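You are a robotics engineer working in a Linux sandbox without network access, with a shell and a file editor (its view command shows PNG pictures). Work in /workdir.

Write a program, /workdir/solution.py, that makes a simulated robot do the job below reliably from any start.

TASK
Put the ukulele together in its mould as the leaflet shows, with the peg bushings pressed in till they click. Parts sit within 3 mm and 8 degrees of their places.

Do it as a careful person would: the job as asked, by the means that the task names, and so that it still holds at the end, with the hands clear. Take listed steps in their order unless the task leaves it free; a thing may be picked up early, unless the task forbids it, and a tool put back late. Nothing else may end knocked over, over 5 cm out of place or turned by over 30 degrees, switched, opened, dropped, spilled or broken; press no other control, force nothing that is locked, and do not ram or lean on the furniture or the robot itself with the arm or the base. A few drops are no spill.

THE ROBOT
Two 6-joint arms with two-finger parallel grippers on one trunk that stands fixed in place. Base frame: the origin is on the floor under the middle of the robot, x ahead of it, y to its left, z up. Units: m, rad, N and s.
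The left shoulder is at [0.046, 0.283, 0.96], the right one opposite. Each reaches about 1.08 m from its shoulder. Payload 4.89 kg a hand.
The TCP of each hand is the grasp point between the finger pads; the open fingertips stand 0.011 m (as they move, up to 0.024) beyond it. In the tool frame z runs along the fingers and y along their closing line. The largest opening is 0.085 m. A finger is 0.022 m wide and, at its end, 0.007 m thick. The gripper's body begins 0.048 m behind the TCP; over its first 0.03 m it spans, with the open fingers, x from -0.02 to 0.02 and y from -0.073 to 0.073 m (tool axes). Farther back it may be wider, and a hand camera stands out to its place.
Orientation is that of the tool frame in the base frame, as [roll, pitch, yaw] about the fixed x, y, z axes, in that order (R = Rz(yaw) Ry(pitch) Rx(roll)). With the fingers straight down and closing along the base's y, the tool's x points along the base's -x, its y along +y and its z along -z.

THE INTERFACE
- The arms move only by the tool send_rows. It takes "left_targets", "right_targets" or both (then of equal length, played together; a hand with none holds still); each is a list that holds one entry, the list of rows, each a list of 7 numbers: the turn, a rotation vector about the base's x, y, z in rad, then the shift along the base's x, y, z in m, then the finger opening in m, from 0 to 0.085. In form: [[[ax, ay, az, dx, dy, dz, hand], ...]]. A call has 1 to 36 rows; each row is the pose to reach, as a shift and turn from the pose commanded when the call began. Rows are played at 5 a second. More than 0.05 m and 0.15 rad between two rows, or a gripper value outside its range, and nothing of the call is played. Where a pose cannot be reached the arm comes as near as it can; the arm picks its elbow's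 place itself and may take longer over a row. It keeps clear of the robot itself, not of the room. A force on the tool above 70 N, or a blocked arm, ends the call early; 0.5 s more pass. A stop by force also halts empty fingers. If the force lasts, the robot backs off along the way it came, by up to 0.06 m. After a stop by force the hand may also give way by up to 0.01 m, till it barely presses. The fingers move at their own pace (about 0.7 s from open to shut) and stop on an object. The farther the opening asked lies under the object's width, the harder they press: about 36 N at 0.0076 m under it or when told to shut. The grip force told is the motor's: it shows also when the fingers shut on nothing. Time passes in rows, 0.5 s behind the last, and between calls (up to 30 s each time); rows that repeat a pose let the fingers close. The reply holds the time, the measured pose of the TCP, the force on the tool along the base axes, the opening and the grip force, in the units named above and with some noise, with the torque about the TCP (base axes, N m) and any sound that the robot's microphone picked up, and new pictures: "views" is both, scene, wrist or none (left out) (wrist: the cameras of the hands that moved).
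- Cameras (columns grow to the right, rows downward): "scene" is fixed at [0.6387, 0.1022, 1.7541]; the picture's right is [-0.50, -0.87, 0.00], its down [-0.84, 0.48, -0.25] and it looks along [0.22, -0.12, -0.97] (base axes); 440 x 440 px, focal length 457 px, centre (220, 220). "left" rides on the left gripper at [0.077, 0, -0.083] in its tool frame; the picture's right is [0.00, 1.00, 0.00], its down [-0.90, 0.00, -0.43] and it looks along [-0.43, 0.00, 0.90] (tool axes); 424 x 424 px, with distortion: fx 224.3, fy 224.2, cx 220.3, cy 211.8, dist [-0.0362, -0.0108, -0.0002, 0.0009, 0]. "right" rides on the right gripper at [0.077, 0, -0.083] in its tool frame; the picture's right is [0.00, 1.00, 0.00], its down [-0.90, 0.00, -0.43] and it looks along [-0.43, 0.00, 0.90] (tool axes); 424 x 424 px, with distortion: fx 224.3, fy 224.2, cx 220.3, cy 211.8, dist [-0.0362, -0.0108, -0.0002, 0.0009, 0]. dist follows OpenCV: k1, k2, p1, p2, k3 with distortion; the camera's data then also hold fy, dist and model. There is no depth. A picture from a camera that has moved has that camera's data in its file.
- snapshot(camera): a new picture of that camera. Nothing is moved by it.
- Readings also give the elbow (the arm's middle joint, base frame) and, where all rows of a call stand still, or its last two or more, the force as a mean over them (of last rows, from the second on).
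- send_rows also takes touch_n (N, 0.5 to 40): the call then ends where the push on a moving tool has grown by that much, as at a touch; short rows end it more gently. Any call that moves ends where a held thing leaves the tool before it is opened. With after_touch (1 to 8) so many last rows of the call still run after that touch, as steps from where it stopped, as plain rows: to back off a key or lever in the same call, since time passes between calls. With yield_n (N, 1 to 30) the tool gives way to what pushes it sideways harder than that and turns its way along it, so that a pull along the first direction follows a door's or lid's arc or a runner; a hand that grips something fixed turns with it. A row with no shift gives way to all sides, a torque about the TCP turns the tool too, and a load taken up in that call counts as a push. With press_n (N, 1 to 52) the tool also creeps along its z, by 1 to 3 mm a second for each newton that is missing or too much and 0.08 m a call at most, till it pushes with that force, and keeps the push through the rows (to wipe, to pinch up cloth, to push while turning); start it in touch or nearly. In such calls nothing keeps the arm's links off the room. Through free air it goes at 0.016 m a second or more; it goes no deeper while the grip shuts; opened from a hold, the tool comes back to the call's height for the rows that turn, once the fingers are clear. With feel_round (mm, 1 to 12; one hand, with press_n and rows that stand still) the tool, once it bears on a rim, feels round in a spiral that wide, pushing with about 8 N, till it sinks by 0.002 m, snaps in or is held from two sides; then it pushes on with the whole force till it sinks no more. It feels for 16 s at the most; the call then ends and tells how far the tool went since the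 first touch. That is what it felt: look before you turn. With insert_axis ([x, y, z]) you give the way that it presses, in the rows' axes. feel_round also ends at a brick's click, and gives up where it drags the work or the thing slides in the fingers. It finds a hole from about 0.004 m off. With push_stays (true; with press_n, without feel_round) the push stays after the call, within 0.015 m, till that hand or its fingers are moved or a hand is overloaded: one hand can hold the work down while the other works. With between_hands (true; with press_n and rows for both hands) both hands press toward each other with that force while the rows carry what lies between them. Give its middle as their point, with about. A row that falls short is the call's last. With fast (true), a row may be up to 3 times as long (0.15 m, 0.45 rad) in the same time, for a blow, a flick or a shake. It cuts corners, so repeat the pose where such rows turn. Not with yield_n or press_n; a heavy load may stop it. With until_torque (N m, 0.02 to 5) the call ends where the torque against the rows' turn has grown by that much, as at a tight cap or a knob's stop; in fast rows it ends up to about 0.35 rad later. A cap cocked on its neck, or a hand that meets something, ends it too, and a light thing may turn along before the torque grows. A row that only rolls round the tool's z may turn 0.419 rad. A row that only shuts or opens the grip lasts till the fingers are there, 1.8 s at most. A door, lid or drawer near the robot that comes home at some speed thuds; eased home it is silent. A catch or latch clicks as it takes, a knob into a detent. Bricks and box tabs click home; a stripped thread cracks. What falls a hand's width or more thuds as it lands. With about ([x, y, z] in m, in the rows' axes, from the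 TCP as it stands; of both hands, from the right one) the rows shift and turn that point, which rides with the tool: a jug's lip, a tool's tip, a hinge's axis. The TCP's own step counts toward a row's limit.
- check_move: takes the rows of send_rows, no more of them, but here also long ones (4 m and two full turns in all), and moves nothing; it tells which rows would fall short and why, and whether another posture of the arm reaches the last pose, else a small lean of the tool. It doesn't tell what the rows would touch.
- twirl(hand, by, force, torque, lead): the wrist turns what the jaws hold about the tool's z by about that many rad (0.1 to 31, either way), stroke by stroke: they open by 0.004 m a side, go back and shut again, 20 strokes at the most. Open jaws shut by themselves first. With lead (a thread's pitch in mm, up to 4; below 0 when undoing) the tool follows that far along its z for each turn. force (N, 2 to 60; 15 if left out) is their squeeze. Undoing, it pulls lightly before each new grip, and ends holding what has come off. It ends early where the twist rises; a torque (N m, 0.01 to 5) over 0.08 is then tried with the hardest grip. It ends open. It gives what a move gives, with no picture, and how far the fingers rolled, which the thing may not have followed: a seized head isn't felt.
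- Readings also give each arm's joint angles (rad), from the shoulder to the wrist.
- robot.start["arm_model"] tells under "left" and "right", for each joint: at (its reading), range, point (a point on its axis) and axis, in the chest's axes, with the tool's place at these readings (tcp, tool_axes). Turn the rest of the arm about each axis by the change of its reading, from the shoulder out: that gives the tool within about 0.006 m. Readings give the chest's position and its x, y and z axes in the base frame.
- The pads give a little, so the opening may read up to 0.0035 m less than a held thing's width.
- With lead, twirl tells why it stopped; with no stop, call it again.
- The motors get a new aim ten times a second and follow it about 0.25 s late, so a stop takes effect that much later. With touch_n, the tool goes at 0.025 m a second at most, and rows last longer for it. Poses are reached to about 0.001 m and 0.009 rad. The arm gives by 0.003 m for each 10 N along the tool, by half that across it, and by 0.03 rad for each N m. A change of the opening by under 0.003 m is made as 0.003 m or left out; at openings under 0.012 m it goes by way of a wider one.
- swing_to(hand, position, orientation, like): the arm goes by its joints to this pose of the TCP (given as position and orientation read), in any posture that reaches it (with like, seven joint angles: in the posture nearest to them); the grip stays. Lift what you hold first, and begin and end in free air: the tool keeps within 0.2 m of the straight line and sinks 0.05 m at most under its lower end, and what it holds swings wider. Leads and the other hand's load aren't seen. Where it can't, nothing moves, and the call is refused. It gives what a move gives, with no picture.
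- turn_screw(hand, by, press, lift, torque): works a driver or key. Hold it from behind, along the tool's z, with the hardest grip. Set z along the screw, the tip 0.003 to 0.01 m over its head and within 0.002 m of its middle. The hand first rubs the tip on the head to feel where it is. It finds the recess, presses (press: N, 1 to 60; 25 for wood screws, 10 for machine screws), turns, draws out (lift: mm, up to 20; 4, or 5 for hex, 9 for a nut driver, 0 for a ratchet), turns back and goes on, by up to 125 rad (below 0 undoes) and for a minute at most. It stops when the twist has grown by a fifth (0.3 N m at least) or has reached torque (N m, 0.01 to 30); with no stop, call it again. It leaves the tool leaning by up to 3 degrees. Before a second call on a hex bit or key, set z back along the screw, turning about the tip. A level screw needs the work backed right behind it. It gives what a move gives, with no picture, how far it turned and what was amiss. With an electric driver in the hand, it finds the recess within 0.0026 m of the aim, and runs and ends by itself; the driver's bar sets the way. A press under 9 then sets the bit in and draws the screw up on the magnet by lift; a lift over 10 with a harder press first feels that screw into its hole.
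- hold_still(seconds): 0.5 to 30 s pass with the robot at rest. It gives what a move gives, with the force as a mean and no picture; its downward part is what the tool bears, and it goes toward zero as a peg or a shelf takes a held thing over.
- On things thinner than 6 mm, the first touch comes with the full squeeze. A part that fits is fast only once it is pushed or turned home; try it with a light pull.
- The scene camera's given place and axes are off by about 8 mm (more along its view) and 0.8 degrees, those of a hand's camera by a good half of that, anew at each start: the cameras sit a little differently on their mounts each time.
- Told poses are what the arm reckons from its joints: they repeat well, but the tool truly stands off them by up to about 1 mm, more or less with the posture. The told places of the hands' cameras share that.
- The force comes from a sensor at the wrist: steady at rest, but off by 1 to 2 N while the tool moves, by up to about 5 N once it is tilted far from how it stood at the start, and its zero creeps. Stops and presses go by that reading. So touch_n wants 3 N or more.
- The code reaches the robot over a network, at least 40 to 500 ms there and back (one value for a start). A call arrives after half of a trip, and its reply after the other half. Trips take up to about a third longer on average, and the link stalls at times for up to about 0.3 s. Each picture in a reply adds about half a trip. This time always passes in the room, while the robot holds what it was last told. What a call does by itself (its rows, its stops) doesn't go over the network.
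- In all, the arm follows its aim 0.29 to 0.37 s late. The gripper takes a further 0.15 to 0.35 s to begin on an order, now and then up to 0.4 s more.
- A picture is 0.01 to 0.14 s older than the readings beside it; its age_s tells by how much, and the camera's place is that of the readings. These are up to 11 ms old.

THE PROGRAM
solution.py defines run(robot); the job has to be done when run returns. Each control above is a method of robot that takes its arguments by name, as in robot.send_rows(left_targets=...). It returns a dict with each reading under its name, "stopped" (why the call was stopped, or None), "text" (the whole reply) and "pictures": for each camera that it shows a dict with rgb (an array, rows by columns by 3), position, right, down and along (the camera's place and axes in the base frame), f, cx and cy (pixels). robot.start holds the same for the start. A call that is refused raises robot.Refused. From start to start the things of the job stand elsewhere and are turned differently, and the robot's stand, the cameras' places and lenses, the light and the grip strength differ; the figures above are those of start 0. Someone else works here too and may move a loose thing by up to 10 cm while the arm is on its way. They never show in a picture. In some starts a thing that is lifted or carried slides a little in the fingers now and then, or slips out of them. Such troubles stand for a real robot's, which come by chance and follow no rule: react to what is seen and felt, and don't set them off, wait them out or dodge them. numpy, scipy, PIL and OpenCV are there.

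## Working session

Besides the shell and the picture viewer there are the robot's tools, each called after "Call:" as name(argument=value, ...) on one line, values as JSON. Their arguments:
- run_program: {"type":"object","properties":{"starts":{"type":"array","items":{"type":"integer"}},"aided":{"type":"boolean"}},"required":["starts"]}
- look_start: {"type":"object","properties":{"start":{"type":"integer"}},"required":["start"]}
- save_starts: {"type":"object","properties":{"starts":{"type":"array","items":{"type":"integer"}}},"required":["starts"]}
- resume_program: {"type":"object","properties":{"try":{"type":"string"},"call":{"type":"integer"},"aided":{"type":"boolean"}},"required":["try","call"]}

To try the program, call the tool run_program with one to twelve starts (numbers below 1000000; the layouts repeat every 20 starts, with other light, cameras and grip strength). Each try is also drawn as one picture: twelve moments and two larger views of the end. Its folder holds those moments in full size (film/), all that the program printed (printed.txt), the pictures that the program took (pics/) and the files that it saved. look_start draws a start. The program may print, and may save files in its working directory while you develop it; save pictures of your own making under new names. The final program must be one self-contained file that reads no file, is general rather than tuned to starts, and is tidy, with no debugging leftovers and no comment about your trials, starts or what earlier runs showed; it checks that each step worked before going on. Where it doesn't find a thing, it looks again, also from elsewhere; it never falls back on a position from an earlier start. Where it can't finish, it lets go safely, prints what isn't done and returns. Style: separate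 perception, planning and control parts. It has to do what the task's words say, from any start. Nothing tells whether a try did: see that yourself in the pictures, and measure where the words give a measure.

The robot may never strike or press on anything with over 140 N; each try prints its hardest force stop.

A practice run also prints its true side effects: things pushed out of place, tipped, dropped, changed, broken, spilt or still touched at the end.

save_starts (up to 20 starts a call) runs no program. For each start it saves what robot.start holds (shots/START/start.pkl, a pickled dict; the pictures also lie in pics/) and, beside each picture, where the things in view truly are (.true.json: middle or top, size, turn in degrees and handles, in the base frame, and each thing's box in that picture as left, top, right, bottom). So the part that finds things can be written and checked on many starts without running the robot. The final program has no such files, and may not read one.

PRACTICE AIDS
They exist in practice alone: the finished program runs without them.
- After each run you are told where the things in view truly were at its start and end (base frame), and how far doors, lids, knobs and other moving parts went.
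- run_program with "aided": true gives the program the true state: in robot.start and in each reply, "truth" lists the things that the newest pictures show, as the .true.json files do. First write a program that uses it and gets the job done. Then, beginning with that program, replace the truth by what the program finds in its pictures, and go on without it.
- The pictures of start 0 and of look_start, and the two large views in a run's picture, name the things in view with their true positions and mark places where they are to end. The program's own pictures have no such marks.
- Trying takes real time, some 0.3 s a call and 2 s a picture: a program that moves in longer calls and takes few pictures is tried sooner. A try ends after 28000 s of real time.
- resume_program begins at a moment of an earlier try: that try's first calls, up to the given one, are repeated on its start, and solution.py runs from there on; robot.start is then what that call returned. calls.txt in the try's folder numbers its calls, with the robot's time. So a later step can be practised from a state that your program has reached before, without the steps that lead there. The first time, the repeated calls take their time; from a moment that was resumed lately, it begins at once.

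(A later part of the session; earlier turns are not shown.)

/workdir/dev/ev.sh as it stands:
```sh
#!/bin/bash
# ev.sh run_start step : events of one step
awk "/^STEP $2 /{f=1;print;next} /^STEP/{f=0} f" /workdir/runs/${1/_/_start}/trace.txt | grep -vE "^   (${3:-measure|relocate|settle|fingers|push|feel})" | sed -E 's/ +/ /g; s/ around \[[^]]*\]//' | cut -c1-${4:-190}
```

```bash
cd /workdir/dev; ./ev.sh 044_187 14 | head -24; ./ev.sh 044_192 9 | head -24; ./ev.sh 044_206 6 | head -24
```

```text
STEP 14 nut call 531 t 1201.7 cpu 173 MB 388
 plan left nut [ 776.2 -114.5 754.9] yaw0.1 up[ 0. -0. 1.] | B [0 0] w4 lean14 az-90 | B [0 0] w4 lean14 az-0 call 531
 FORCED 0.8773544617064262
PRINT nut: the part slipped out of the fingers
 SLIP nut after 15.3 s [167.4 306.1 65.8] call 543
 found 0.92 nut [956.3 66.9 813.2] yaw88.9 up[-1. 0. -0.] True TRUTH [([829.0, 135.0, 742.0], -171.0, 90)] cpu 7 call 551
 detour nut [956.3 66.9 813.2] yaw-91.1 up[-1. -0. 0.] ('left', 'A -9.0 w9 lean16 az-1', 'A -9.0 w9 lean16 az-90', 'nut [730.6 319.3 753.7] yaw-180.0 up[-1. 0. 0.]') cpu 3
PRINT nut: the nut does not show where it was
 found 0.69 nut [955.2 66.5 810.4] yaw88.5 up[-0.96 -0.17 -0.2 ] True TRUTH [([829.0, 135.0, 742.0], -171.0, 90)] cpu 6 call 564
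 found 0.82 nut [954.4 -29.7 815.8] yaw89.8 up[-0. -0. 1.] True TRUTH [([829.0, 135.0, 742.0], -171.0, 90)] cpu 7 call 564
 plan left nut [954.4 -29.7 815.8] yaw89.8 up[-0. -0. 1.] | B [0 0] w4 lean34 az-0 | B [0 0] w4 lean34 az-0 call 564
PRINT nut: the nut does not show where it was
 found 0.86 nut [954.4 -31.8 814.4] yaw89.7 up[-0. 0. 1.] True TRUTH [([829.0, 135.0, 742.0], -171.0, 90)] cpu 6 call 575
 found 0.75 nut [940.5 67. 811.2] yaw1.0 up[-0.13 -0.26 0.96] True TRUTH [([829.0, 135.0, 742.0], -171.0, 90)] cpu 7 call 575
 plan left nut [954.4 -31.8 814.4] yaw89.7 up[-0. 0. 1.] | B [0 0] w4 lean34 az-0 | B [0 0] w4 lean34 az-0 call 575
PRINT nut: the fingers missed the nut
 found 0.75 nut [956.4 66. 813.3] yaw-269.9 up[-1. -0. 0.] True TRUTH [([829.0, 135.0, 742.0], -171.0, 90)] cpu 6 call 590
 found 0.74 nut [960.9 93.9 811.2] yaw-266.7 up[-0.97 0.07 -0.23] True TRUTH [([829.0, 135.0, 742.0], -171.0, 90)] cpu 7 call 590
PRINT TROUBLE 14 the nut could not be put in
STEP 9 peg bushing call 264 t 693.2 cpu 86 MB 287
 plan left peg bushing [ 800.9 -197. 758.6] yaw0.4 up[-0. 0. 1.] | A [0 0] w12 lean42 az-45 | A [0 0] w12 lean42 az-30 call 264
 FORCED 1.0
PRINT peg bushing: the part slipped out of the fingers
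 SLIP peg bushing after 20.5 s [122.6 465.1 65.1] call 274
 found 1.06 peg bushing [874.6 255.4 745.1] yaw-90.0 up[ 0. 0. -1.] True TRUTH [([875.0, 255.0, 745.0], 0.0, 180)] cpu 6 call 282
 detour peg bushing [874.6 255.4 745.1] yaw-90.0 up[ 0. 0. -1.] ('left', 'A 0.0 w12 lean0 az146', 'A 0.0 w12 lean0 az140', 'peg bushing [704.4 266.5 744.8] yaw-180.0 up[-0. 0. -1.]') cpu 34
PRINT peg bushing: the fingers missed the peg bushing
 found 0.94 peg bushing [873.9 255.5 745.4] yaw-90.0 up[-0. 0. -1.] True TRUTH [([875.0, 255.0, 745.0], -1.0, 180)] cpu 6 call 297
 detour peg bushing [873.9 255.5 745.4] yaw-90.0 up[-0. 0. -1.] ('left', 'A -0.0 w12 lean0 az147', 'B -0.0 w12 lean0 az35', 'peg bushing [704.4 266.5 744.8] yaw-180.0 up[-0. 0. -1.]') cpu 32
PRINT peg bushing: the fingers missed the peg bushing
 found 1.00 peg bushing [873.4 255.4 745.5] yaw-90.0 up[-0. 0. -1.] True TRUTH [([874.0, 255.0, 745.0], -1.0, 180)] cpu 6 call 312
 detour peg bushing [873.4 255.4 745.5] yaw-90.0 up[-0. 0. -1.] ('left', 'A -0.0 w12 lean0 az139', 'B -0.0 w12 lean0 az42', 'peg bushing [704.4 266.5 744.8] yaw-180.0 up[-0. 0. -1.]') cpu 31
PRINT peg bushing: the fingers missed the peg bushing
 found 0.86 peg bushing [872.4 255.5 739.5] yaw-270.0 up[0.11 0.13 0.98] True TRUTH [([874.0, 255.0, 745.0], -1.0, 180)] cpu 6 call 327
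 found 0.68 peg bushing [873. 255.1 744.7] yaw-0.1 up[ 0. -0. 1.] False TRUTH [([874.0, 255.0, 745.0], -1.0, 180)] cpu 1 call 327
PRINT TROUBLE 9 the peg bushing could not be put in
STEP 6 tuning peg call 264 t 684.0 cpu 118 MB 290
 plan left tuning peg [812.7 -28.4 770.1] yaw-90.1 up[0. 0. 1.] | A [0 0] w13 lean26 az-30 | A [0 0] w13 lean26 az-30 call 264
 FORCED 1.0
PRINT tuning peg: the part slipped out of the fingers
 SLIP tuning peg after 15.5 s [112.7 260.1 36.6] call 274
 found 0.58 tuning peg [922.9 232. 786. ] yaw-55.0 up[-0.01 0.02 1. ] True TRUTH [([924.0, 231.0, 785.0], -89.0, 1)] cpu 15 call 282
 found 0.47 tuning peg [924.9 232.2 777. ] yaw-78.8 up[0. 0. 1.] True TRUTH [([924.0, 231.0, 785.0], -89.0, 1)] cpu 15 call 282
 found 0.54 tuning peg [922.9 231.8 785.9] yaw-96.7 up[-0.01 0. 1. ] True TRUTH [([924.0, 231.0, 785.0], -89.0, 1)] cpu 9 call 310
 found 0.47 tuning peg [923. 250.7 758.5] yaw-184.0 up[0. 1. 0.] True TRUTH [([924.0, 231.0, 785.0], -89.0, 1)] cpu 9 call 310
 found 0.31 tuning peg [ 936. -245. 813.5] yaw1.6 up[-0. 0.99 -0.11] True TRUTH [([975.0, 220.0, 791.0], -90.0, 0)] cpu 6 call 317
 found 0.28 tuning peg [ 990.5 -236.5 812.9] yaw-177.3 up[0. 1. 0.] True TRUTH [([975.0, 220.0, 791.0], -90.0, 0)] cpu 7 call 317
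 found 0.27 tuning peg [ 970. -236.3 812.8] yaw-183.5 up[-0. 1. 0.] True TRUTH [([975.0, 220.0, 791.0], -90.0, 0)] cpu 6 call 323
 found 0.30 tuning peg [ 990.4 -236.7 813. ] yaw-183.3 up[0. 1. 0.] True TRUTH [([975.0, 220.0, 791.0], -90.0, 0)] cpu 8 call 323
 found 0.35 tuning peg [ 984.4 -231.4 813.1] yaw4.1 up[ 0. 1. -0.] True TRUTH [([975.0, 220.0, 791.0], -90.0, 0)] cpu 6 call 329
 found 0.33 tuning peg [ 991.4 -256.1 750.7] yaw-184.3 up[-0. 0.98 0.18] True TRUTH [([975.0, 220.0, 791.0], -90.0, 0)] cpu 7 call 329
PRINT TROUBLE 6 no tuning peg is to be found
```

```bash
cd /workdir/dev; ./ev.sh 044_206 11 | head -16;  ./ev.sh 044_206 15 | head -24; ./ev.sh 044_209 17 | head -20; ./ev.sh 044_209 19 | head -8; ./ev.sh 044_210 0 | head -24
```

```text
STEP 11 peg bushing call 433 t 1136.2 cpu 278 MB 471
 plan left peg bushing [ 812.6 -194.4 758.7] yaw0.5 up[0. 0. 1.] | A [0 0] w12 lean26 az-60 | A [0 0] w12 lean26 az-30 call 433
 FORCED 0.95
PRINT peg bushing: the part slipped out of the fingers
 SLIP peg bushing after 19.4 s [ 98.6 442.4 47.9] call 443
 found 1.02 peg bushing [912.4 249.5 744.9] yaw1.0 up[0. 0. 1.] False TRUTH [([913.0, 249.0, 745.0], -90.0, 0)] cpu 6 call 451
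 detour peg bushing [912.4 249.5 744.9] yaw1.0 up[0. 0. 1.] None cpu 44
 shove peg bushing [912.4 249.5 744.9] yaw1.0 up[0. 0. 1.] lean5 az135 [-38.97 22.5 0. ] call 452
 found 1.03 peg bushing [912.7 249.7 744.7] yaw-0.6 up[-0. 0. 1.] False TRUTH [([913.0, 249.0, 745.0], -89.0, 0)] cpu 5 call 462
 detour peg bushing [912.7 249.7 744.7] yaw-0.6 up[-0. 0. 1.] None cpu 46
 shove peg bushing [912.7 249.7 744.7] yaw-0.6 up[-0. 0. 1.] lean5 az135 [-38.97 22.5 0. ] call 463
 found 1.02 peg bushing [912.7 249.7 744.5] yaw-270.0 up[-0. 0. 1.] True TRUTH [([913.0, 249.0, 745.0], -89.0, 0)] cpu 4 call 473
 detour peg bushing [912.7 249.7 744.5] yaw-270.0 up[-0. 0. 1.] None cpu 31
 shove peg bushing [912.7 249.7 744.5] yaw-270.0 up[-0. 0. 1.] lean5 az135 [-38.97 22.5 0. ] call 474
 found 0.83 peg bushing [906.7 253.5 744.9] yaw-122.4 up[-0. 0.95 0.33] True TRUTH [([907.0, 253.0, 745.0], -109.0, 70)] cpu 5 call 484
 found 0.35 peg bushing [952.2 218.1 793.3] yaw-116.2 up[0. 0.41 0.91] True TRUTH [([946.0, 257.0, 802.0], -48.0, 0)] cpu 1 call 484
STEP 15 saddle call 772 t 2285.0 cpu 935 MB 546
 plan right saddle [ 776.4 -199.3 756.5] yaw-0.1 up[0. 0. 1.] | A [0 0] w3 lean26 az-90 | A [0 0] w3 lean26 az0 call 772
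 FORCED 0.1
PRINT saddle: the part slipped out of the fingers
 SLIP saddle after 6.8 s [ 9. 5.7 10.2] call 782
 found 1.03 saddle [ 785. -193.6 759.6] yaw5.0 up[ 0. -0. 1.] True TRUTH [([785.0, -194.0, 759.0], 5.0, 0)] cpu 7 call 790
 plan right saddle [ 785. -193.6 759.6] yaw5.0 up[ 0. -0. 1.] | A [0 0] w3 lean26 az-85 | A [0 0] w3 lean26 az0 call 790
 ! stopped in row 13 (right hand): the held thing left the tool; the commanded pose is now the measured one
PRINT saddle: the part slipped out of the fingers
 SLIP saddle after 3.3 s [85.7 7.9 58.6] call 798
 found 1.06 saddle [ 846. -189.9 741.1] yaw22.4 up[-1. -0. 0.] True TRUTH [([846.0, -191.0, 741.0], -55.0, 90)] cpu 7 call 806
 detour saddle [ 846. -189.9 741.1] yaw22.4 up[-1. -0. 0.] None cpu 15
 shove saddle [ 846. -189.9 741.1] yaw22.4 up[-1. -0. 0.] lean5 az90 [ 0. 20. 0.] call 807
 found 0.92 saddle [ 846.3 -177.4 741. ] yaw22.0 up[-1. -0. -0.] True TRUTH [([847.0, -178.0, 741.0], 31.0, 90)] cpu 8 call 817
 detour saddle [ 846.3 -177.4 741. ] yaw22.0 up[-1. -0. -0.] None cpu 15
 shove saddle [ 846.3 -177.4 741. ] yaw22.0 up[-1. -0. -0.] lean5 az90 [ 0. 20. 0.] call 818
 found 0.91 saddle [ 846.1 -164.1 741. ] yaw21.2 up[-1. -0. -0.] True TRUTH [([847.0, -165.0, 741.0], 20.0, 90)] cpu 8 call 828
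 detour saddle [ 846.1 -164.1 741. ] yaw21.2 up[-1. -0. -0.] None cpu 16
 shove saddle [ 846.1 -164.1 741. ] yaw21.2 up[-1. -0. -0.] lean5 az90 [ 0. 20. 0.] call 829
 found 0.90 saddle [ 846.6 -149.8 742. ] yaw-159.7 up[-0.88 0.01 -0.47] True TRUTH [([847.0, -151.0, 741.0], -159.0, 90)] cpu 8 call 839
 detour saddle [ 846.6 -149.8 742. ] yaw20.3 up[-0.88 -0.01 0.47] None cpu 15
PRINT saddle: there is no way to take the saddle
 found 0.95 saddle [ 846.9 -149.7 740.9] yaw-159.7 up[-1. 0. 0.] True TRUTH [([847.0, -151.0, 741.0], -159.0, 90)] cpu 7 call 846
 detour saddle [ 846.9 -149.7 740.9] yaw20.3 up[-1. -0. -0.] None cpu 16
STEP 17 bridge pin call 534 t 1412.7 cpu 136 MB 399
 plan right bridge pin [777.6 -6.2 759.6] yaw-0.5 up[-0. -0. 1.] | A [0 0] w7 lean10 az-15 | A [0 0] w7 lean10 az0 call 534
 ! stopped in row 16 (right hand): the held thing left the tool; the commanded pose is now the measured one
PRINT bridge pin: the part slipped out of the fingers
 SLIP bridge pin after 4.1 s [ 63.8 -100.2 19.3] call 540
 found 1.02 bridge pin [ 858.4 -107. 744. ] yaw-226.1 up[0. 1. 0.07] True TRUTH [([858.0, -109.0, 743.0], -41.0, 85)] cpu 8 call 548
 detour bridge pin [ 858.4 -107. 744. ] yaw-226.1 up[0. 1. 0.07] ('right', 'B 10.0 w4 lean32 az44', 'B 10.0 w4 lean32 az-180', 'bridge pin [705.4 -2.9 743.5] yaw-89.9 up[0. 1. 0.07]') cpu 5
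PRINT bridge pin: the fingers missed the bridge pin
 found 1.02 bridge pin [ 858.2 -107. 743.7] yaw-226.1 up[0. 1. 0.07] True TRUTH [([858.0, -109.0, 743.0], -41.0, 86)] cpu 7 call 563
 detour bridge pin [ 858.2 -107. 743.7] yaw-226.1 up[0. 1. 0.07] ('right', 'B 10.0 w4 lean36 az44', 'B 10.0 w4 lean36 az0', 'bridge pin [705.4 -2.9 743.5] yaw-269.9 up[0. 1. 0.07]') cpu 5
PRINT bridge pin: the fingers missed the bridge pin
 found 1.03 bridge pin [ 858.7 -107.2 743.7] yaw-224.7 up[0. 1. 0.07] True TRUTH [([858.0, -109.0, 743.0], -40.0, 86)] cpu 7 call 578
 detour bridge pin [ 858.7 -107.2 743.7] yaw-224.7 up[0. 1. 0.07] ('right', 'B 10.0 w4 lean36 az45', 'B 10.0 w4 lean36 az0', 'bridge pin [705.4 -2.9 743.5] yaw-269.9 up[0. 1. 0.07]') cpu 5
PRINT bridge pin: the fingers missed the bridge pin
 found 0.99 bridge pin [ 858.6 -107. 743.8] yaw-223.6 up[-0. 1. 0.07] True TRUTH [([858.0, -109.0, 743.0], -39.0, 86)] cpu 8 call 593
PRINT TROUBLE 17 the bridge pin could not be put in
STEP 19 bridge pin call 628 t 1664.9 cpu 197 MB 465
 plan right bridge pin [ 977. -271.9 759.5] yaw-0.2 up[ 0. -0. 1.] | A [0 0] w7 lean10 az75 | A [0 0] w7 lean10 az-30 call 628
PRINT bridge pin: the bridge pin does not show where it was
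 ! stopped in row 4 (right hand): the held thing left the tool; the commanded pose is now the measured one
 found 0.68 bridge pin [ 997.8 -286.8 755.4] yaw-270.0 up[ 0. -0. 1.] True TRUTH [([981.0, -171.0, 808.0], -81.0, 0)] cpu 6 call 640
 found 0.42 bridge pin [1017.5 -370.5 750.2] yaw-195.1 up[-0. 0.92 -0.39] True TRUTH [([981.0, -171.0, 808.0], -81.0, 0)] cpu 5 call 640
 found 0.61 bridge pin [936.6 218.5 806.2] yaw-256.9 up[0. 0.96 0.29] True TRUTH [([777.0, 26.0, 759.0], -73.0, 2)] cpu 4 call 667
 found 0.61 bridge pin [936.7 230.4 809.7] yaw42.4 up[0. 1. 0.07] True TRUTH [([777.0, 26.0, 759.0], -73.0, 2)] cpu 3 call 667
STEP 0 short brace call 21 t 34.9 cpu 40 MB 228
 shove short brace [1006.3 139.8 745.6] yaw5.2 up[-0. 0. 1.] lean30 az4 [ -5.48 118.9 -0.16] call 27
 found 1.05 short brace [1001.1 254.7 746. ] yaw3.0 up[-0. -0. 1.] False TRUTH [([1000.0, 255.0, 746.0], 3.0, 0)] cpu 7 call 38
 ferry short brace [1000.6 254.8 745.7] yaw3.0 up[-0. -0. 1.] lean32 az-82 roll3 call 42
 FORCED 0.5499475725256617
PRINT short brace: the part slipped out of the fingers
 SLIP short brace after 136.2 s [986.4 334.9 815.1] call 49
 found 1.00 short brace [1050.2 288. 743.6] yaw-168.4 up[-1. 0. 0.] False TRUTH [([1050.0, 288.0, 743.0], -117.0, 90)] cpu 9 call 57
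 shove short brace [1050.2 287.8 743.7] yaw-168.5 up[-1. 0. 0.] lean20 az-20 [-24.52 -5.83 -0.21] call 61
 found 1.07 short brace [1037.6 284. 743.5] yaw23.2 up[-1. -0. -0.] False TRUTH [([1037.0, 284.0, 743.0], -156.0, 90)] cpu 6 call 71
 plan right short brace [1037.6 284. 743.5] yaw23.2 up[-1. -0. -0.] | A [ 0 40] w11 lean34 az-67 | A [ 0 -10] w7 lean26 az-0 call 71
 ! stopped in row 36 (left hand): the held thing left the tool; the commanded pose is now the measured one
PRINT short brace: the part slipped out of the fingers
 SLIP short brace after 8.3 s [-238.9 -105.6 22.7] call 79
 found 0.89 short brace [792.3 172.8 757.7] yaw-203.6 up[-1. -0. -0.] True TRUTH [([792.0, 173.0, 758.0], 146.0, 90)] cpu 8 call 87
 detour short brace [792.3 172.8 757.7] yaw-203.6 up[-1. -0. -0.] ('left', 'B [ 0 -10] w11 lean2 az66', 'B [ 0 -10] w11 lean2 az180', 'short brace [705.5 5.7 743.9] yaw-90.1 up[-1. 0. 0.]') 
PRINT short brace: the fingers met something at the short brace
 found 0.34 short brace [902. 187.1 798.6] yaw87.3 up[-0. -0. 1.] True TRUTH [([792.0, 173.0, 758.0], 142.0, 90)] cpu 7 call 100
 found 0.40 short brace [894.4 270.8 800.1] yaw-83.7 up[-0.06 -0.37 0.93] True TRUTH [([792.0, 173.0, 758.0], 142.0, 90)] cpu 15 call 100
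 found 0.43 short brace [ 942.2 -323.3 744.1] yaw0.3 up[-1. -0. 0.] True TRUTH [([1059.0, 92.0, 754.0], 2.0, 0)] cpu 4 call 127
 found 0.33 short brace [ 939.6 -330.6 746.3] yaw-174.2 up[-0. -0. 1.] True TRUTH [([1059.0, 92.0, 754.0], 2.0, 0)] cpu 6 call 127
 found 0.40 short brace [ 941.3 -239.9 808.4] yaw-88.2 up[-1. -0. 0.] True TRUTH [([1059.0, 92.0, 754.0], 2.0, 0)] cpu 5 call 133
 found 0.28 short brace [ 959.9 -239. 810.6] yaw-269.1 up[-0. -0. 1.] True TRUTH [([1059.0, 92.0, 754.0], 2.0, 0)] cpu 10 call 133
PRINT TROUBLE 0 no short brace is to be found
```

```bash
cd /workdir/dev; ./ev.sh 044_209 17 "measure|settle" | sed -n 8,24p; grep -n -B8 -A3 "70 N\|force on the tool" ../runs/044_start209/trace.txt | cut -c1-200 | head -40; ./ev.sh 044_192 9 "measure|settle" | sed -n 9,16p;  ./ev.sh 044_206 11 | tail -n +17 | awk 'NR<40' | cut -c1-150
```

```text
 SLIP bridge pin after 4.1 s [ 63.8 -100.2 19.3] call 540
 fingers 12.0 11.9 F [-0.9 0.7 -1.3]
 found 1.02 bridge pin [ 858.4 -107. 744. ] yaw-226.1 up[0. 1. 0.07] True TRUTH [([858.0, -109.0, 743.0], -41.0, 85)] cpu 8 call 548
 detour bridge pin [ 858.4 -107. 744. ] yaw-226.1 up[0. 1. 0.07] ('right', 'B 10.0 w4 lean32 az44', 'B 10.0 w4 lean32 az-180', 'bridge pin [705.4 -2.9 743.5] yaw-89.9 up[0. 1. 0.07]') cpu 5
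 relocate [ 0.04 -0.09 0.3 -0.01 0. 3.48] m0.68 a0.75 n95
 feel 4 asked -8.7 went [ 0.3 -0.1 -8.7] False F [ 0.2 0.3 -1.2] w 0.0106
 fingers 0.0 0.0 F [ 0.1 0.2 -1.5]
PRINT bridge pin: the fingers missed the bridge pin
 fingers 12.0 11.9 F [ 0.1 0.5 -1.5]
 found 1.02 bridge pin [ 858.2 -107. 743.7] yaw-226.1 up[0. 1. 0.07] True TRUTH [([858.0, -109.0, 743.0], -41.0, 86)] cpu 7 call 563
 detour bridge pin [ 858.2 -107. 743.7] yaw-226.1 up[0. 1. 0.07] ('right', 'B 10.0 w4 lean36 az44', 'B 10.0 w4 lean36 az0', 'bridge pin [705.4 -2.9 743.5] yaw-269.9 up[0. 1. 0.07]') cpu 5
 relocate [-0.28 -0.15 0.09 -0.01 0. 7.89] m0.78 a0.45 n92
 feel 4 asked -8.7 went [ 0.3 0.3 -9.2] False F [ 0.3 0.3 -1.7] w 0.0106
 fingers 0.0 0.0 F [-0.3 0.5 -1. ]
PRINT bridge pin: the fingers missed the bridge pin
 fingers 12.0 11.9 F [-0.1 0.6 -1.7]
 found 1.03 bridge pin [ 858.7 -107.2 743.7] yaw-224.7 up[0. 1. 0.07] True TRUTH [([858.0, -109.0, 743.0], -40.0, 86)] cpu 7 call 578
494-   found 0.68 bridge pin [ 997.8 -286.8  755.4] yaw-270.0 up[ 0. -0.  1.] True TRUTH [([981.0, -171.0, 808.0], -81.0, 0)] around [ 977.02 -271.92  759.51] cpu 6 call 640
495-   found 0.42 bridge pin [1017.5 -370.5  750.2] yaw-195.1 up[-0.    0.92 -0.39] True TRUTH [([981.0, -171.0, 808.0], -81.0, 0)] around [ 977.02 -271.92  759.51] cpu 5 call 640
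496-   found 0.61 bridge pin [936.6 218.5 806.2] yaw-256.9 up[0.   0.96 0.29] True TRUTH [([777.0, 26.0, 759.0], -73.0, 2)] around [946.91 223.04 809.11] cpu 4 call 667
497-   found 0.61 bridge pin [936.7 230.4 809.7] yaw42.4 up[0.   1.   0.07] True TRUTH [([777.0, 26.0, 759.0], -73.0, 2)] around [946.91 223.04 809.11] cpu 3 call 667
498-   found 0.53 bridge pin [935.4 224.6 809.5] yaw82.3 up[-0.    1.    0.07] True TRUTH [([777.0, 26.0, 759.0], -73.0, 2)] around [945.91 259.04 809.11] cpu 3 call 673
499-   found 0.55 bridge pin [939.8 263.8 809. ] yaw41.7 up[-0.    0.7   0.71] True TRUTH [([777.0, 26.0, 759.0], -73.0, 2)] around [945.91 259.04 809.11] cpu 3 call 673
500-  plan right bridge pin [ 997.8 -286.8  755.4] yaw-270.0 up[ 0. -0.  1.] | A [0 0] w7 lean10 az-15 | A [0 0] w7 lean10 az-30 call 673
501-   relocate [ 0.05 -0.19 -0.02 -0.05 -0.01  0.  ] m0.52 a0.58 n62
502:   ! stopped in row 3 (right hand): the force on the tool passed its limit at 70 N (the readings are from after the stop); the commanded pose is now the measured one
503:PRINT bridge pin: stopped in row 3 (right hand): the force on the tool passed its limit at 70 N (the readings are from after the stop); the commanded pose is now the measured one
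504-   found 0.57 bridge pin [ 944.7 -362.9  743.6] yaw-253.7 up[-0.    1.    0.07] True TRUTH [([953.0, -171.0, 808.0], -135.0, 0)] around [ 998.03 -286.75  755.39] cpu 5 call 686
505-   found 0.50 bridge pin [1024.3 -245.2  755.6] yaw-165.4 up[0.   1.   0.07] True TRUTH [([981.0, -171.0, 808.0], -81.0, 0)] around [ 998.03 -286.75  755.39] cpu 5 call 686
506-   found 0.48 bridge pin [761.6 255.6 749.8] yaw-204.4 up[ 0.    0.86 -0.52] True TRUTH [([777.0, 26.0, 759.0], -73.0, 2)] around [761.91 249.04 762.21] cpu 3 call 713
PRINT peg bushing: the part slipped out of the fingers
 SLIP peg bushing after 20.5 s [122.6 465.1 65.1] call 274
 fingers 12.0 12.0 F [-0.2 0.3 -0.1]
 found 1.06 peg bushing [874.6 255.4 745.1] yaw-90.0 up[ 0. 0. -1.] True TRUTH [([875.0, 255.0, 745.0], 0.0, 180)] cpu 6 call 282
 detour peg bushing [874.6 255.4 745.1] yaw-90.0 up[ 0. 0. -1.] ('left', 'A 0.0 w12 lean0 az146', 'A 0.0 w12 lean0 az140', 'peg bushing [704.4 266.5 744.8] yaw-180.0 up[-0. 0. -1.]') cpu 34
 relocate [ 0.05 0.07 0.47 0.02 -0.02 0. ] m0.78 a0.61 n63
 feel 4 asked -7.1 went [ 0.1 0.4 -7.5] False F [0. 0.3 0.3] w 0.0184
 fingers 0.0 8.4 F [-0.6 0.3 3.7]
 detour peg bushing [906.7 253.5 744.9] yaw-122.4 up[-0. 0.95 0.33] ('left', 'A -6.0 w12 lean46 az-32', 'B -6.0 w12 lean25 az0', 'peg bushing [704.5 2
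 found 1.08 peg bushing [703.1 266.6 744.9] yaw0.1 up[ 0. -0. 1.] False TRUTH [([704.0, 266.0, 745.0], 125.0, 0)] cpu 4 call 501
 plan left peg bushing [703.1 266.6 744.9] yaw0.1 up[ 0. -0. 1.] | A [0 0] w12 lean26 az-30 | A [0 0] w12 lean26 az-30 call 501
 ! stopped in row 21 (left hand): the held thing left the tool; the commanded pose is now the measured one
PRINT peg bushing: the part slipped out of the fingers
 SLIP peg bushing after 4.9 s [172.5 -11.2 31.5] call 507
 found 0.73 peg bushing [861.6 239.6 744.9] yaw-90.0 up[-0. 0. -1.] True TRUTH [([862.0, 239.0, 745.0], -90.0, 180)] cpu 5 call 515
 found 0.27 peg bushing [944.4 220.4 808.7] yaw90.0 up[ 0. -0. 1.] True TRUTH [([946.0, 257.0, 802.0], -48.0, 0)] cpu 1 call 515
 detour peg bushing [861.6 239.6 744.9] yaw-90.0 up[-0. 0. -1.] None cpu 38
 shove peg bushing [861.6 239.6 744.9] yaw-90.0 up[-0. 0. -1.] lean35 az0 [ 0. 45. 0.] call 516
 found 0.79 peg bushing [861.5 239.5 745.1] yaw-90.0 up[-0. 0. -1.] True TRUTH [([862.0, 239.0, 745.0], -90.0, 180)] cpu 5 call 526
 found 0.24 peg bushing [944.8 221.1 808.6] yaw-270.0 up[-0. 0. 1.] True TRUTH [([946.0, 257.0, 802.0], -48.0, 0)] cpu 1 call 526
 detour peg bushing [861.5 239.5 745.1] yaw-90.0 up[-0. 0. -1.] None cpu 30
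 shove peg bushing [861.5 239.5 745.1] yaw-90.0 up[-0. 0. -1.] lean35 az0 [ 0. 45. 0.] call 527
 found 0.83 peg bushing [861.4 239.3 745.3] yaw-90.0 up[-0. -0. -1.] True TRUTH [([862.0, 239.0, 745.0], -90.0, 180)] cpu 4 call 537
 found 0.32 peg bushing [945. 220.9 808.6] yaw-270.0 up[-0. 0. 1.] True TRUTH [([946.0, 257.0, 802.0], -48.0, 0)] cpu 1 call 537
 detour peg bushing [861.4 239.3 745.3] yaw-90.0 up[-0. -0. -1.] None cpu 28
 shove peg bushing [861.4 239.3 745.3] yaw-90.0 up[-0. -0. -1.] lean35 az0 [ 0. 45. 0.] call 538
 found 0.47 peg bushing [926.6 232.8 777.2] yaw-66.8 up[ 0. 0.35 -0.94] True TRUTH [([946.0, 257.0, 802.0], -48.0, 0)] cpu 7 call 548
 found 0.33 peg bushing [944.7 220.9 808.7] yaw-270.0 up[-0. 0. 1.] True TRUTH [([946.0, 257.0, 802.0], -48.0, 0)] cpu 1 call 548
 found 0.70 peg bushing [922.8 231.6 783.1] yaw-270.0 up[ 0. -0.01 1. ] True TRUTH [] cpu 4 call 576
 found 0.39 peg bushing [942.1 219.6 801. ] yaw-222.0 up[0. 0.35 0.94] True TRUTH [] cpu 1 call 576
 found 0.62 peg bushing [922.9 230.7 783.8] yaw-270.0 up[-0.1 -0. 1. ] True TRUTH [] cpu 4 call 582
 found 0.35 peg bushing [943.7 221.3 808.5] yaw-270.0 up[ 0. -0. 1.] True TRUTH [] cpu 1 call 582
 detour peg bushing [922.8 231.6 783.1] yaw-270.0 up[ 0. -0.01 1. ] None cpu 47
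 shove peg bushing [922.8 231.6 783.1] yaw-270.0 up[ 0. -0.01 1. ] lean5 az135 [ 0. -20. 0.] call 583
 found 0.67 peg bushing [861.8 239.3 744.6] yaw0.8 up[0. 0. 1.] False TRUTH [] cpu 7 call 593
 found 0.67 peg bushing [861.8 239.3 744.6] yaw0.8 up[0. 0. 1.] False TRUTH [] cpu 1 call 593
 found 0.55 peg bushing [922.1 232.3 778.6] yaw22.5 up[-0. 0.44 0.9 ] True TRUTH [] cpu 5 call 621
 found 0.38 peg bushing [942.1 219.8 800.7] yaw-259.8 up[-0. 0.36 0.93] True TRUTH [] cpu 1 call 621
 detour peg bushing [861.8 239.3 744.6] yaw0.8 up[0. 0. 1.] ('left', 'A 8.0 w12 lean10 az-89', 'A 8.0 w12 lean10 az-180', 'peg bushing [704.5 266.1 74
PRINT peg bushing: the peg bushing does not show where it was
 found 0.77 peg bushing [861.4 239.5 744.9] yaw-90.0 up[ 0. -0. -1.] True TRUTH [] cpu 7 call 630
 found 0.29 peg bushing [944.8 220.8 808.6] yaw-270.0 up[-0. 0. 1.] True TRUTH [] cpu 1 call 630
 detour peg bushing [861.4 239.5 744.9] yaw-90.0 up[ 0. -0. -1.] None cpu 47
 shove peg bushing [861.4 239.5 744.9] yaw-90.0 up[ 0. -0. -1.] lean35 az0 [ 0. 45. 0.] call 631
 found 0.84 peg bushing [861.4 239.5 745.1] yaw-90.0 up[-0. 0. -1.] True TRUTH [] cpu 7 call 641
 found 0.31 peg bushing [940.9 220.5 802.7] yaw-258.3 up[-0. 0.38 0.93] True TRUTH [] cpu 1 call 641
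 detour peg bushing [861.4 239.5 745.1] yaw-90.0 up[-0. 0. -1.] None cpu 42
```

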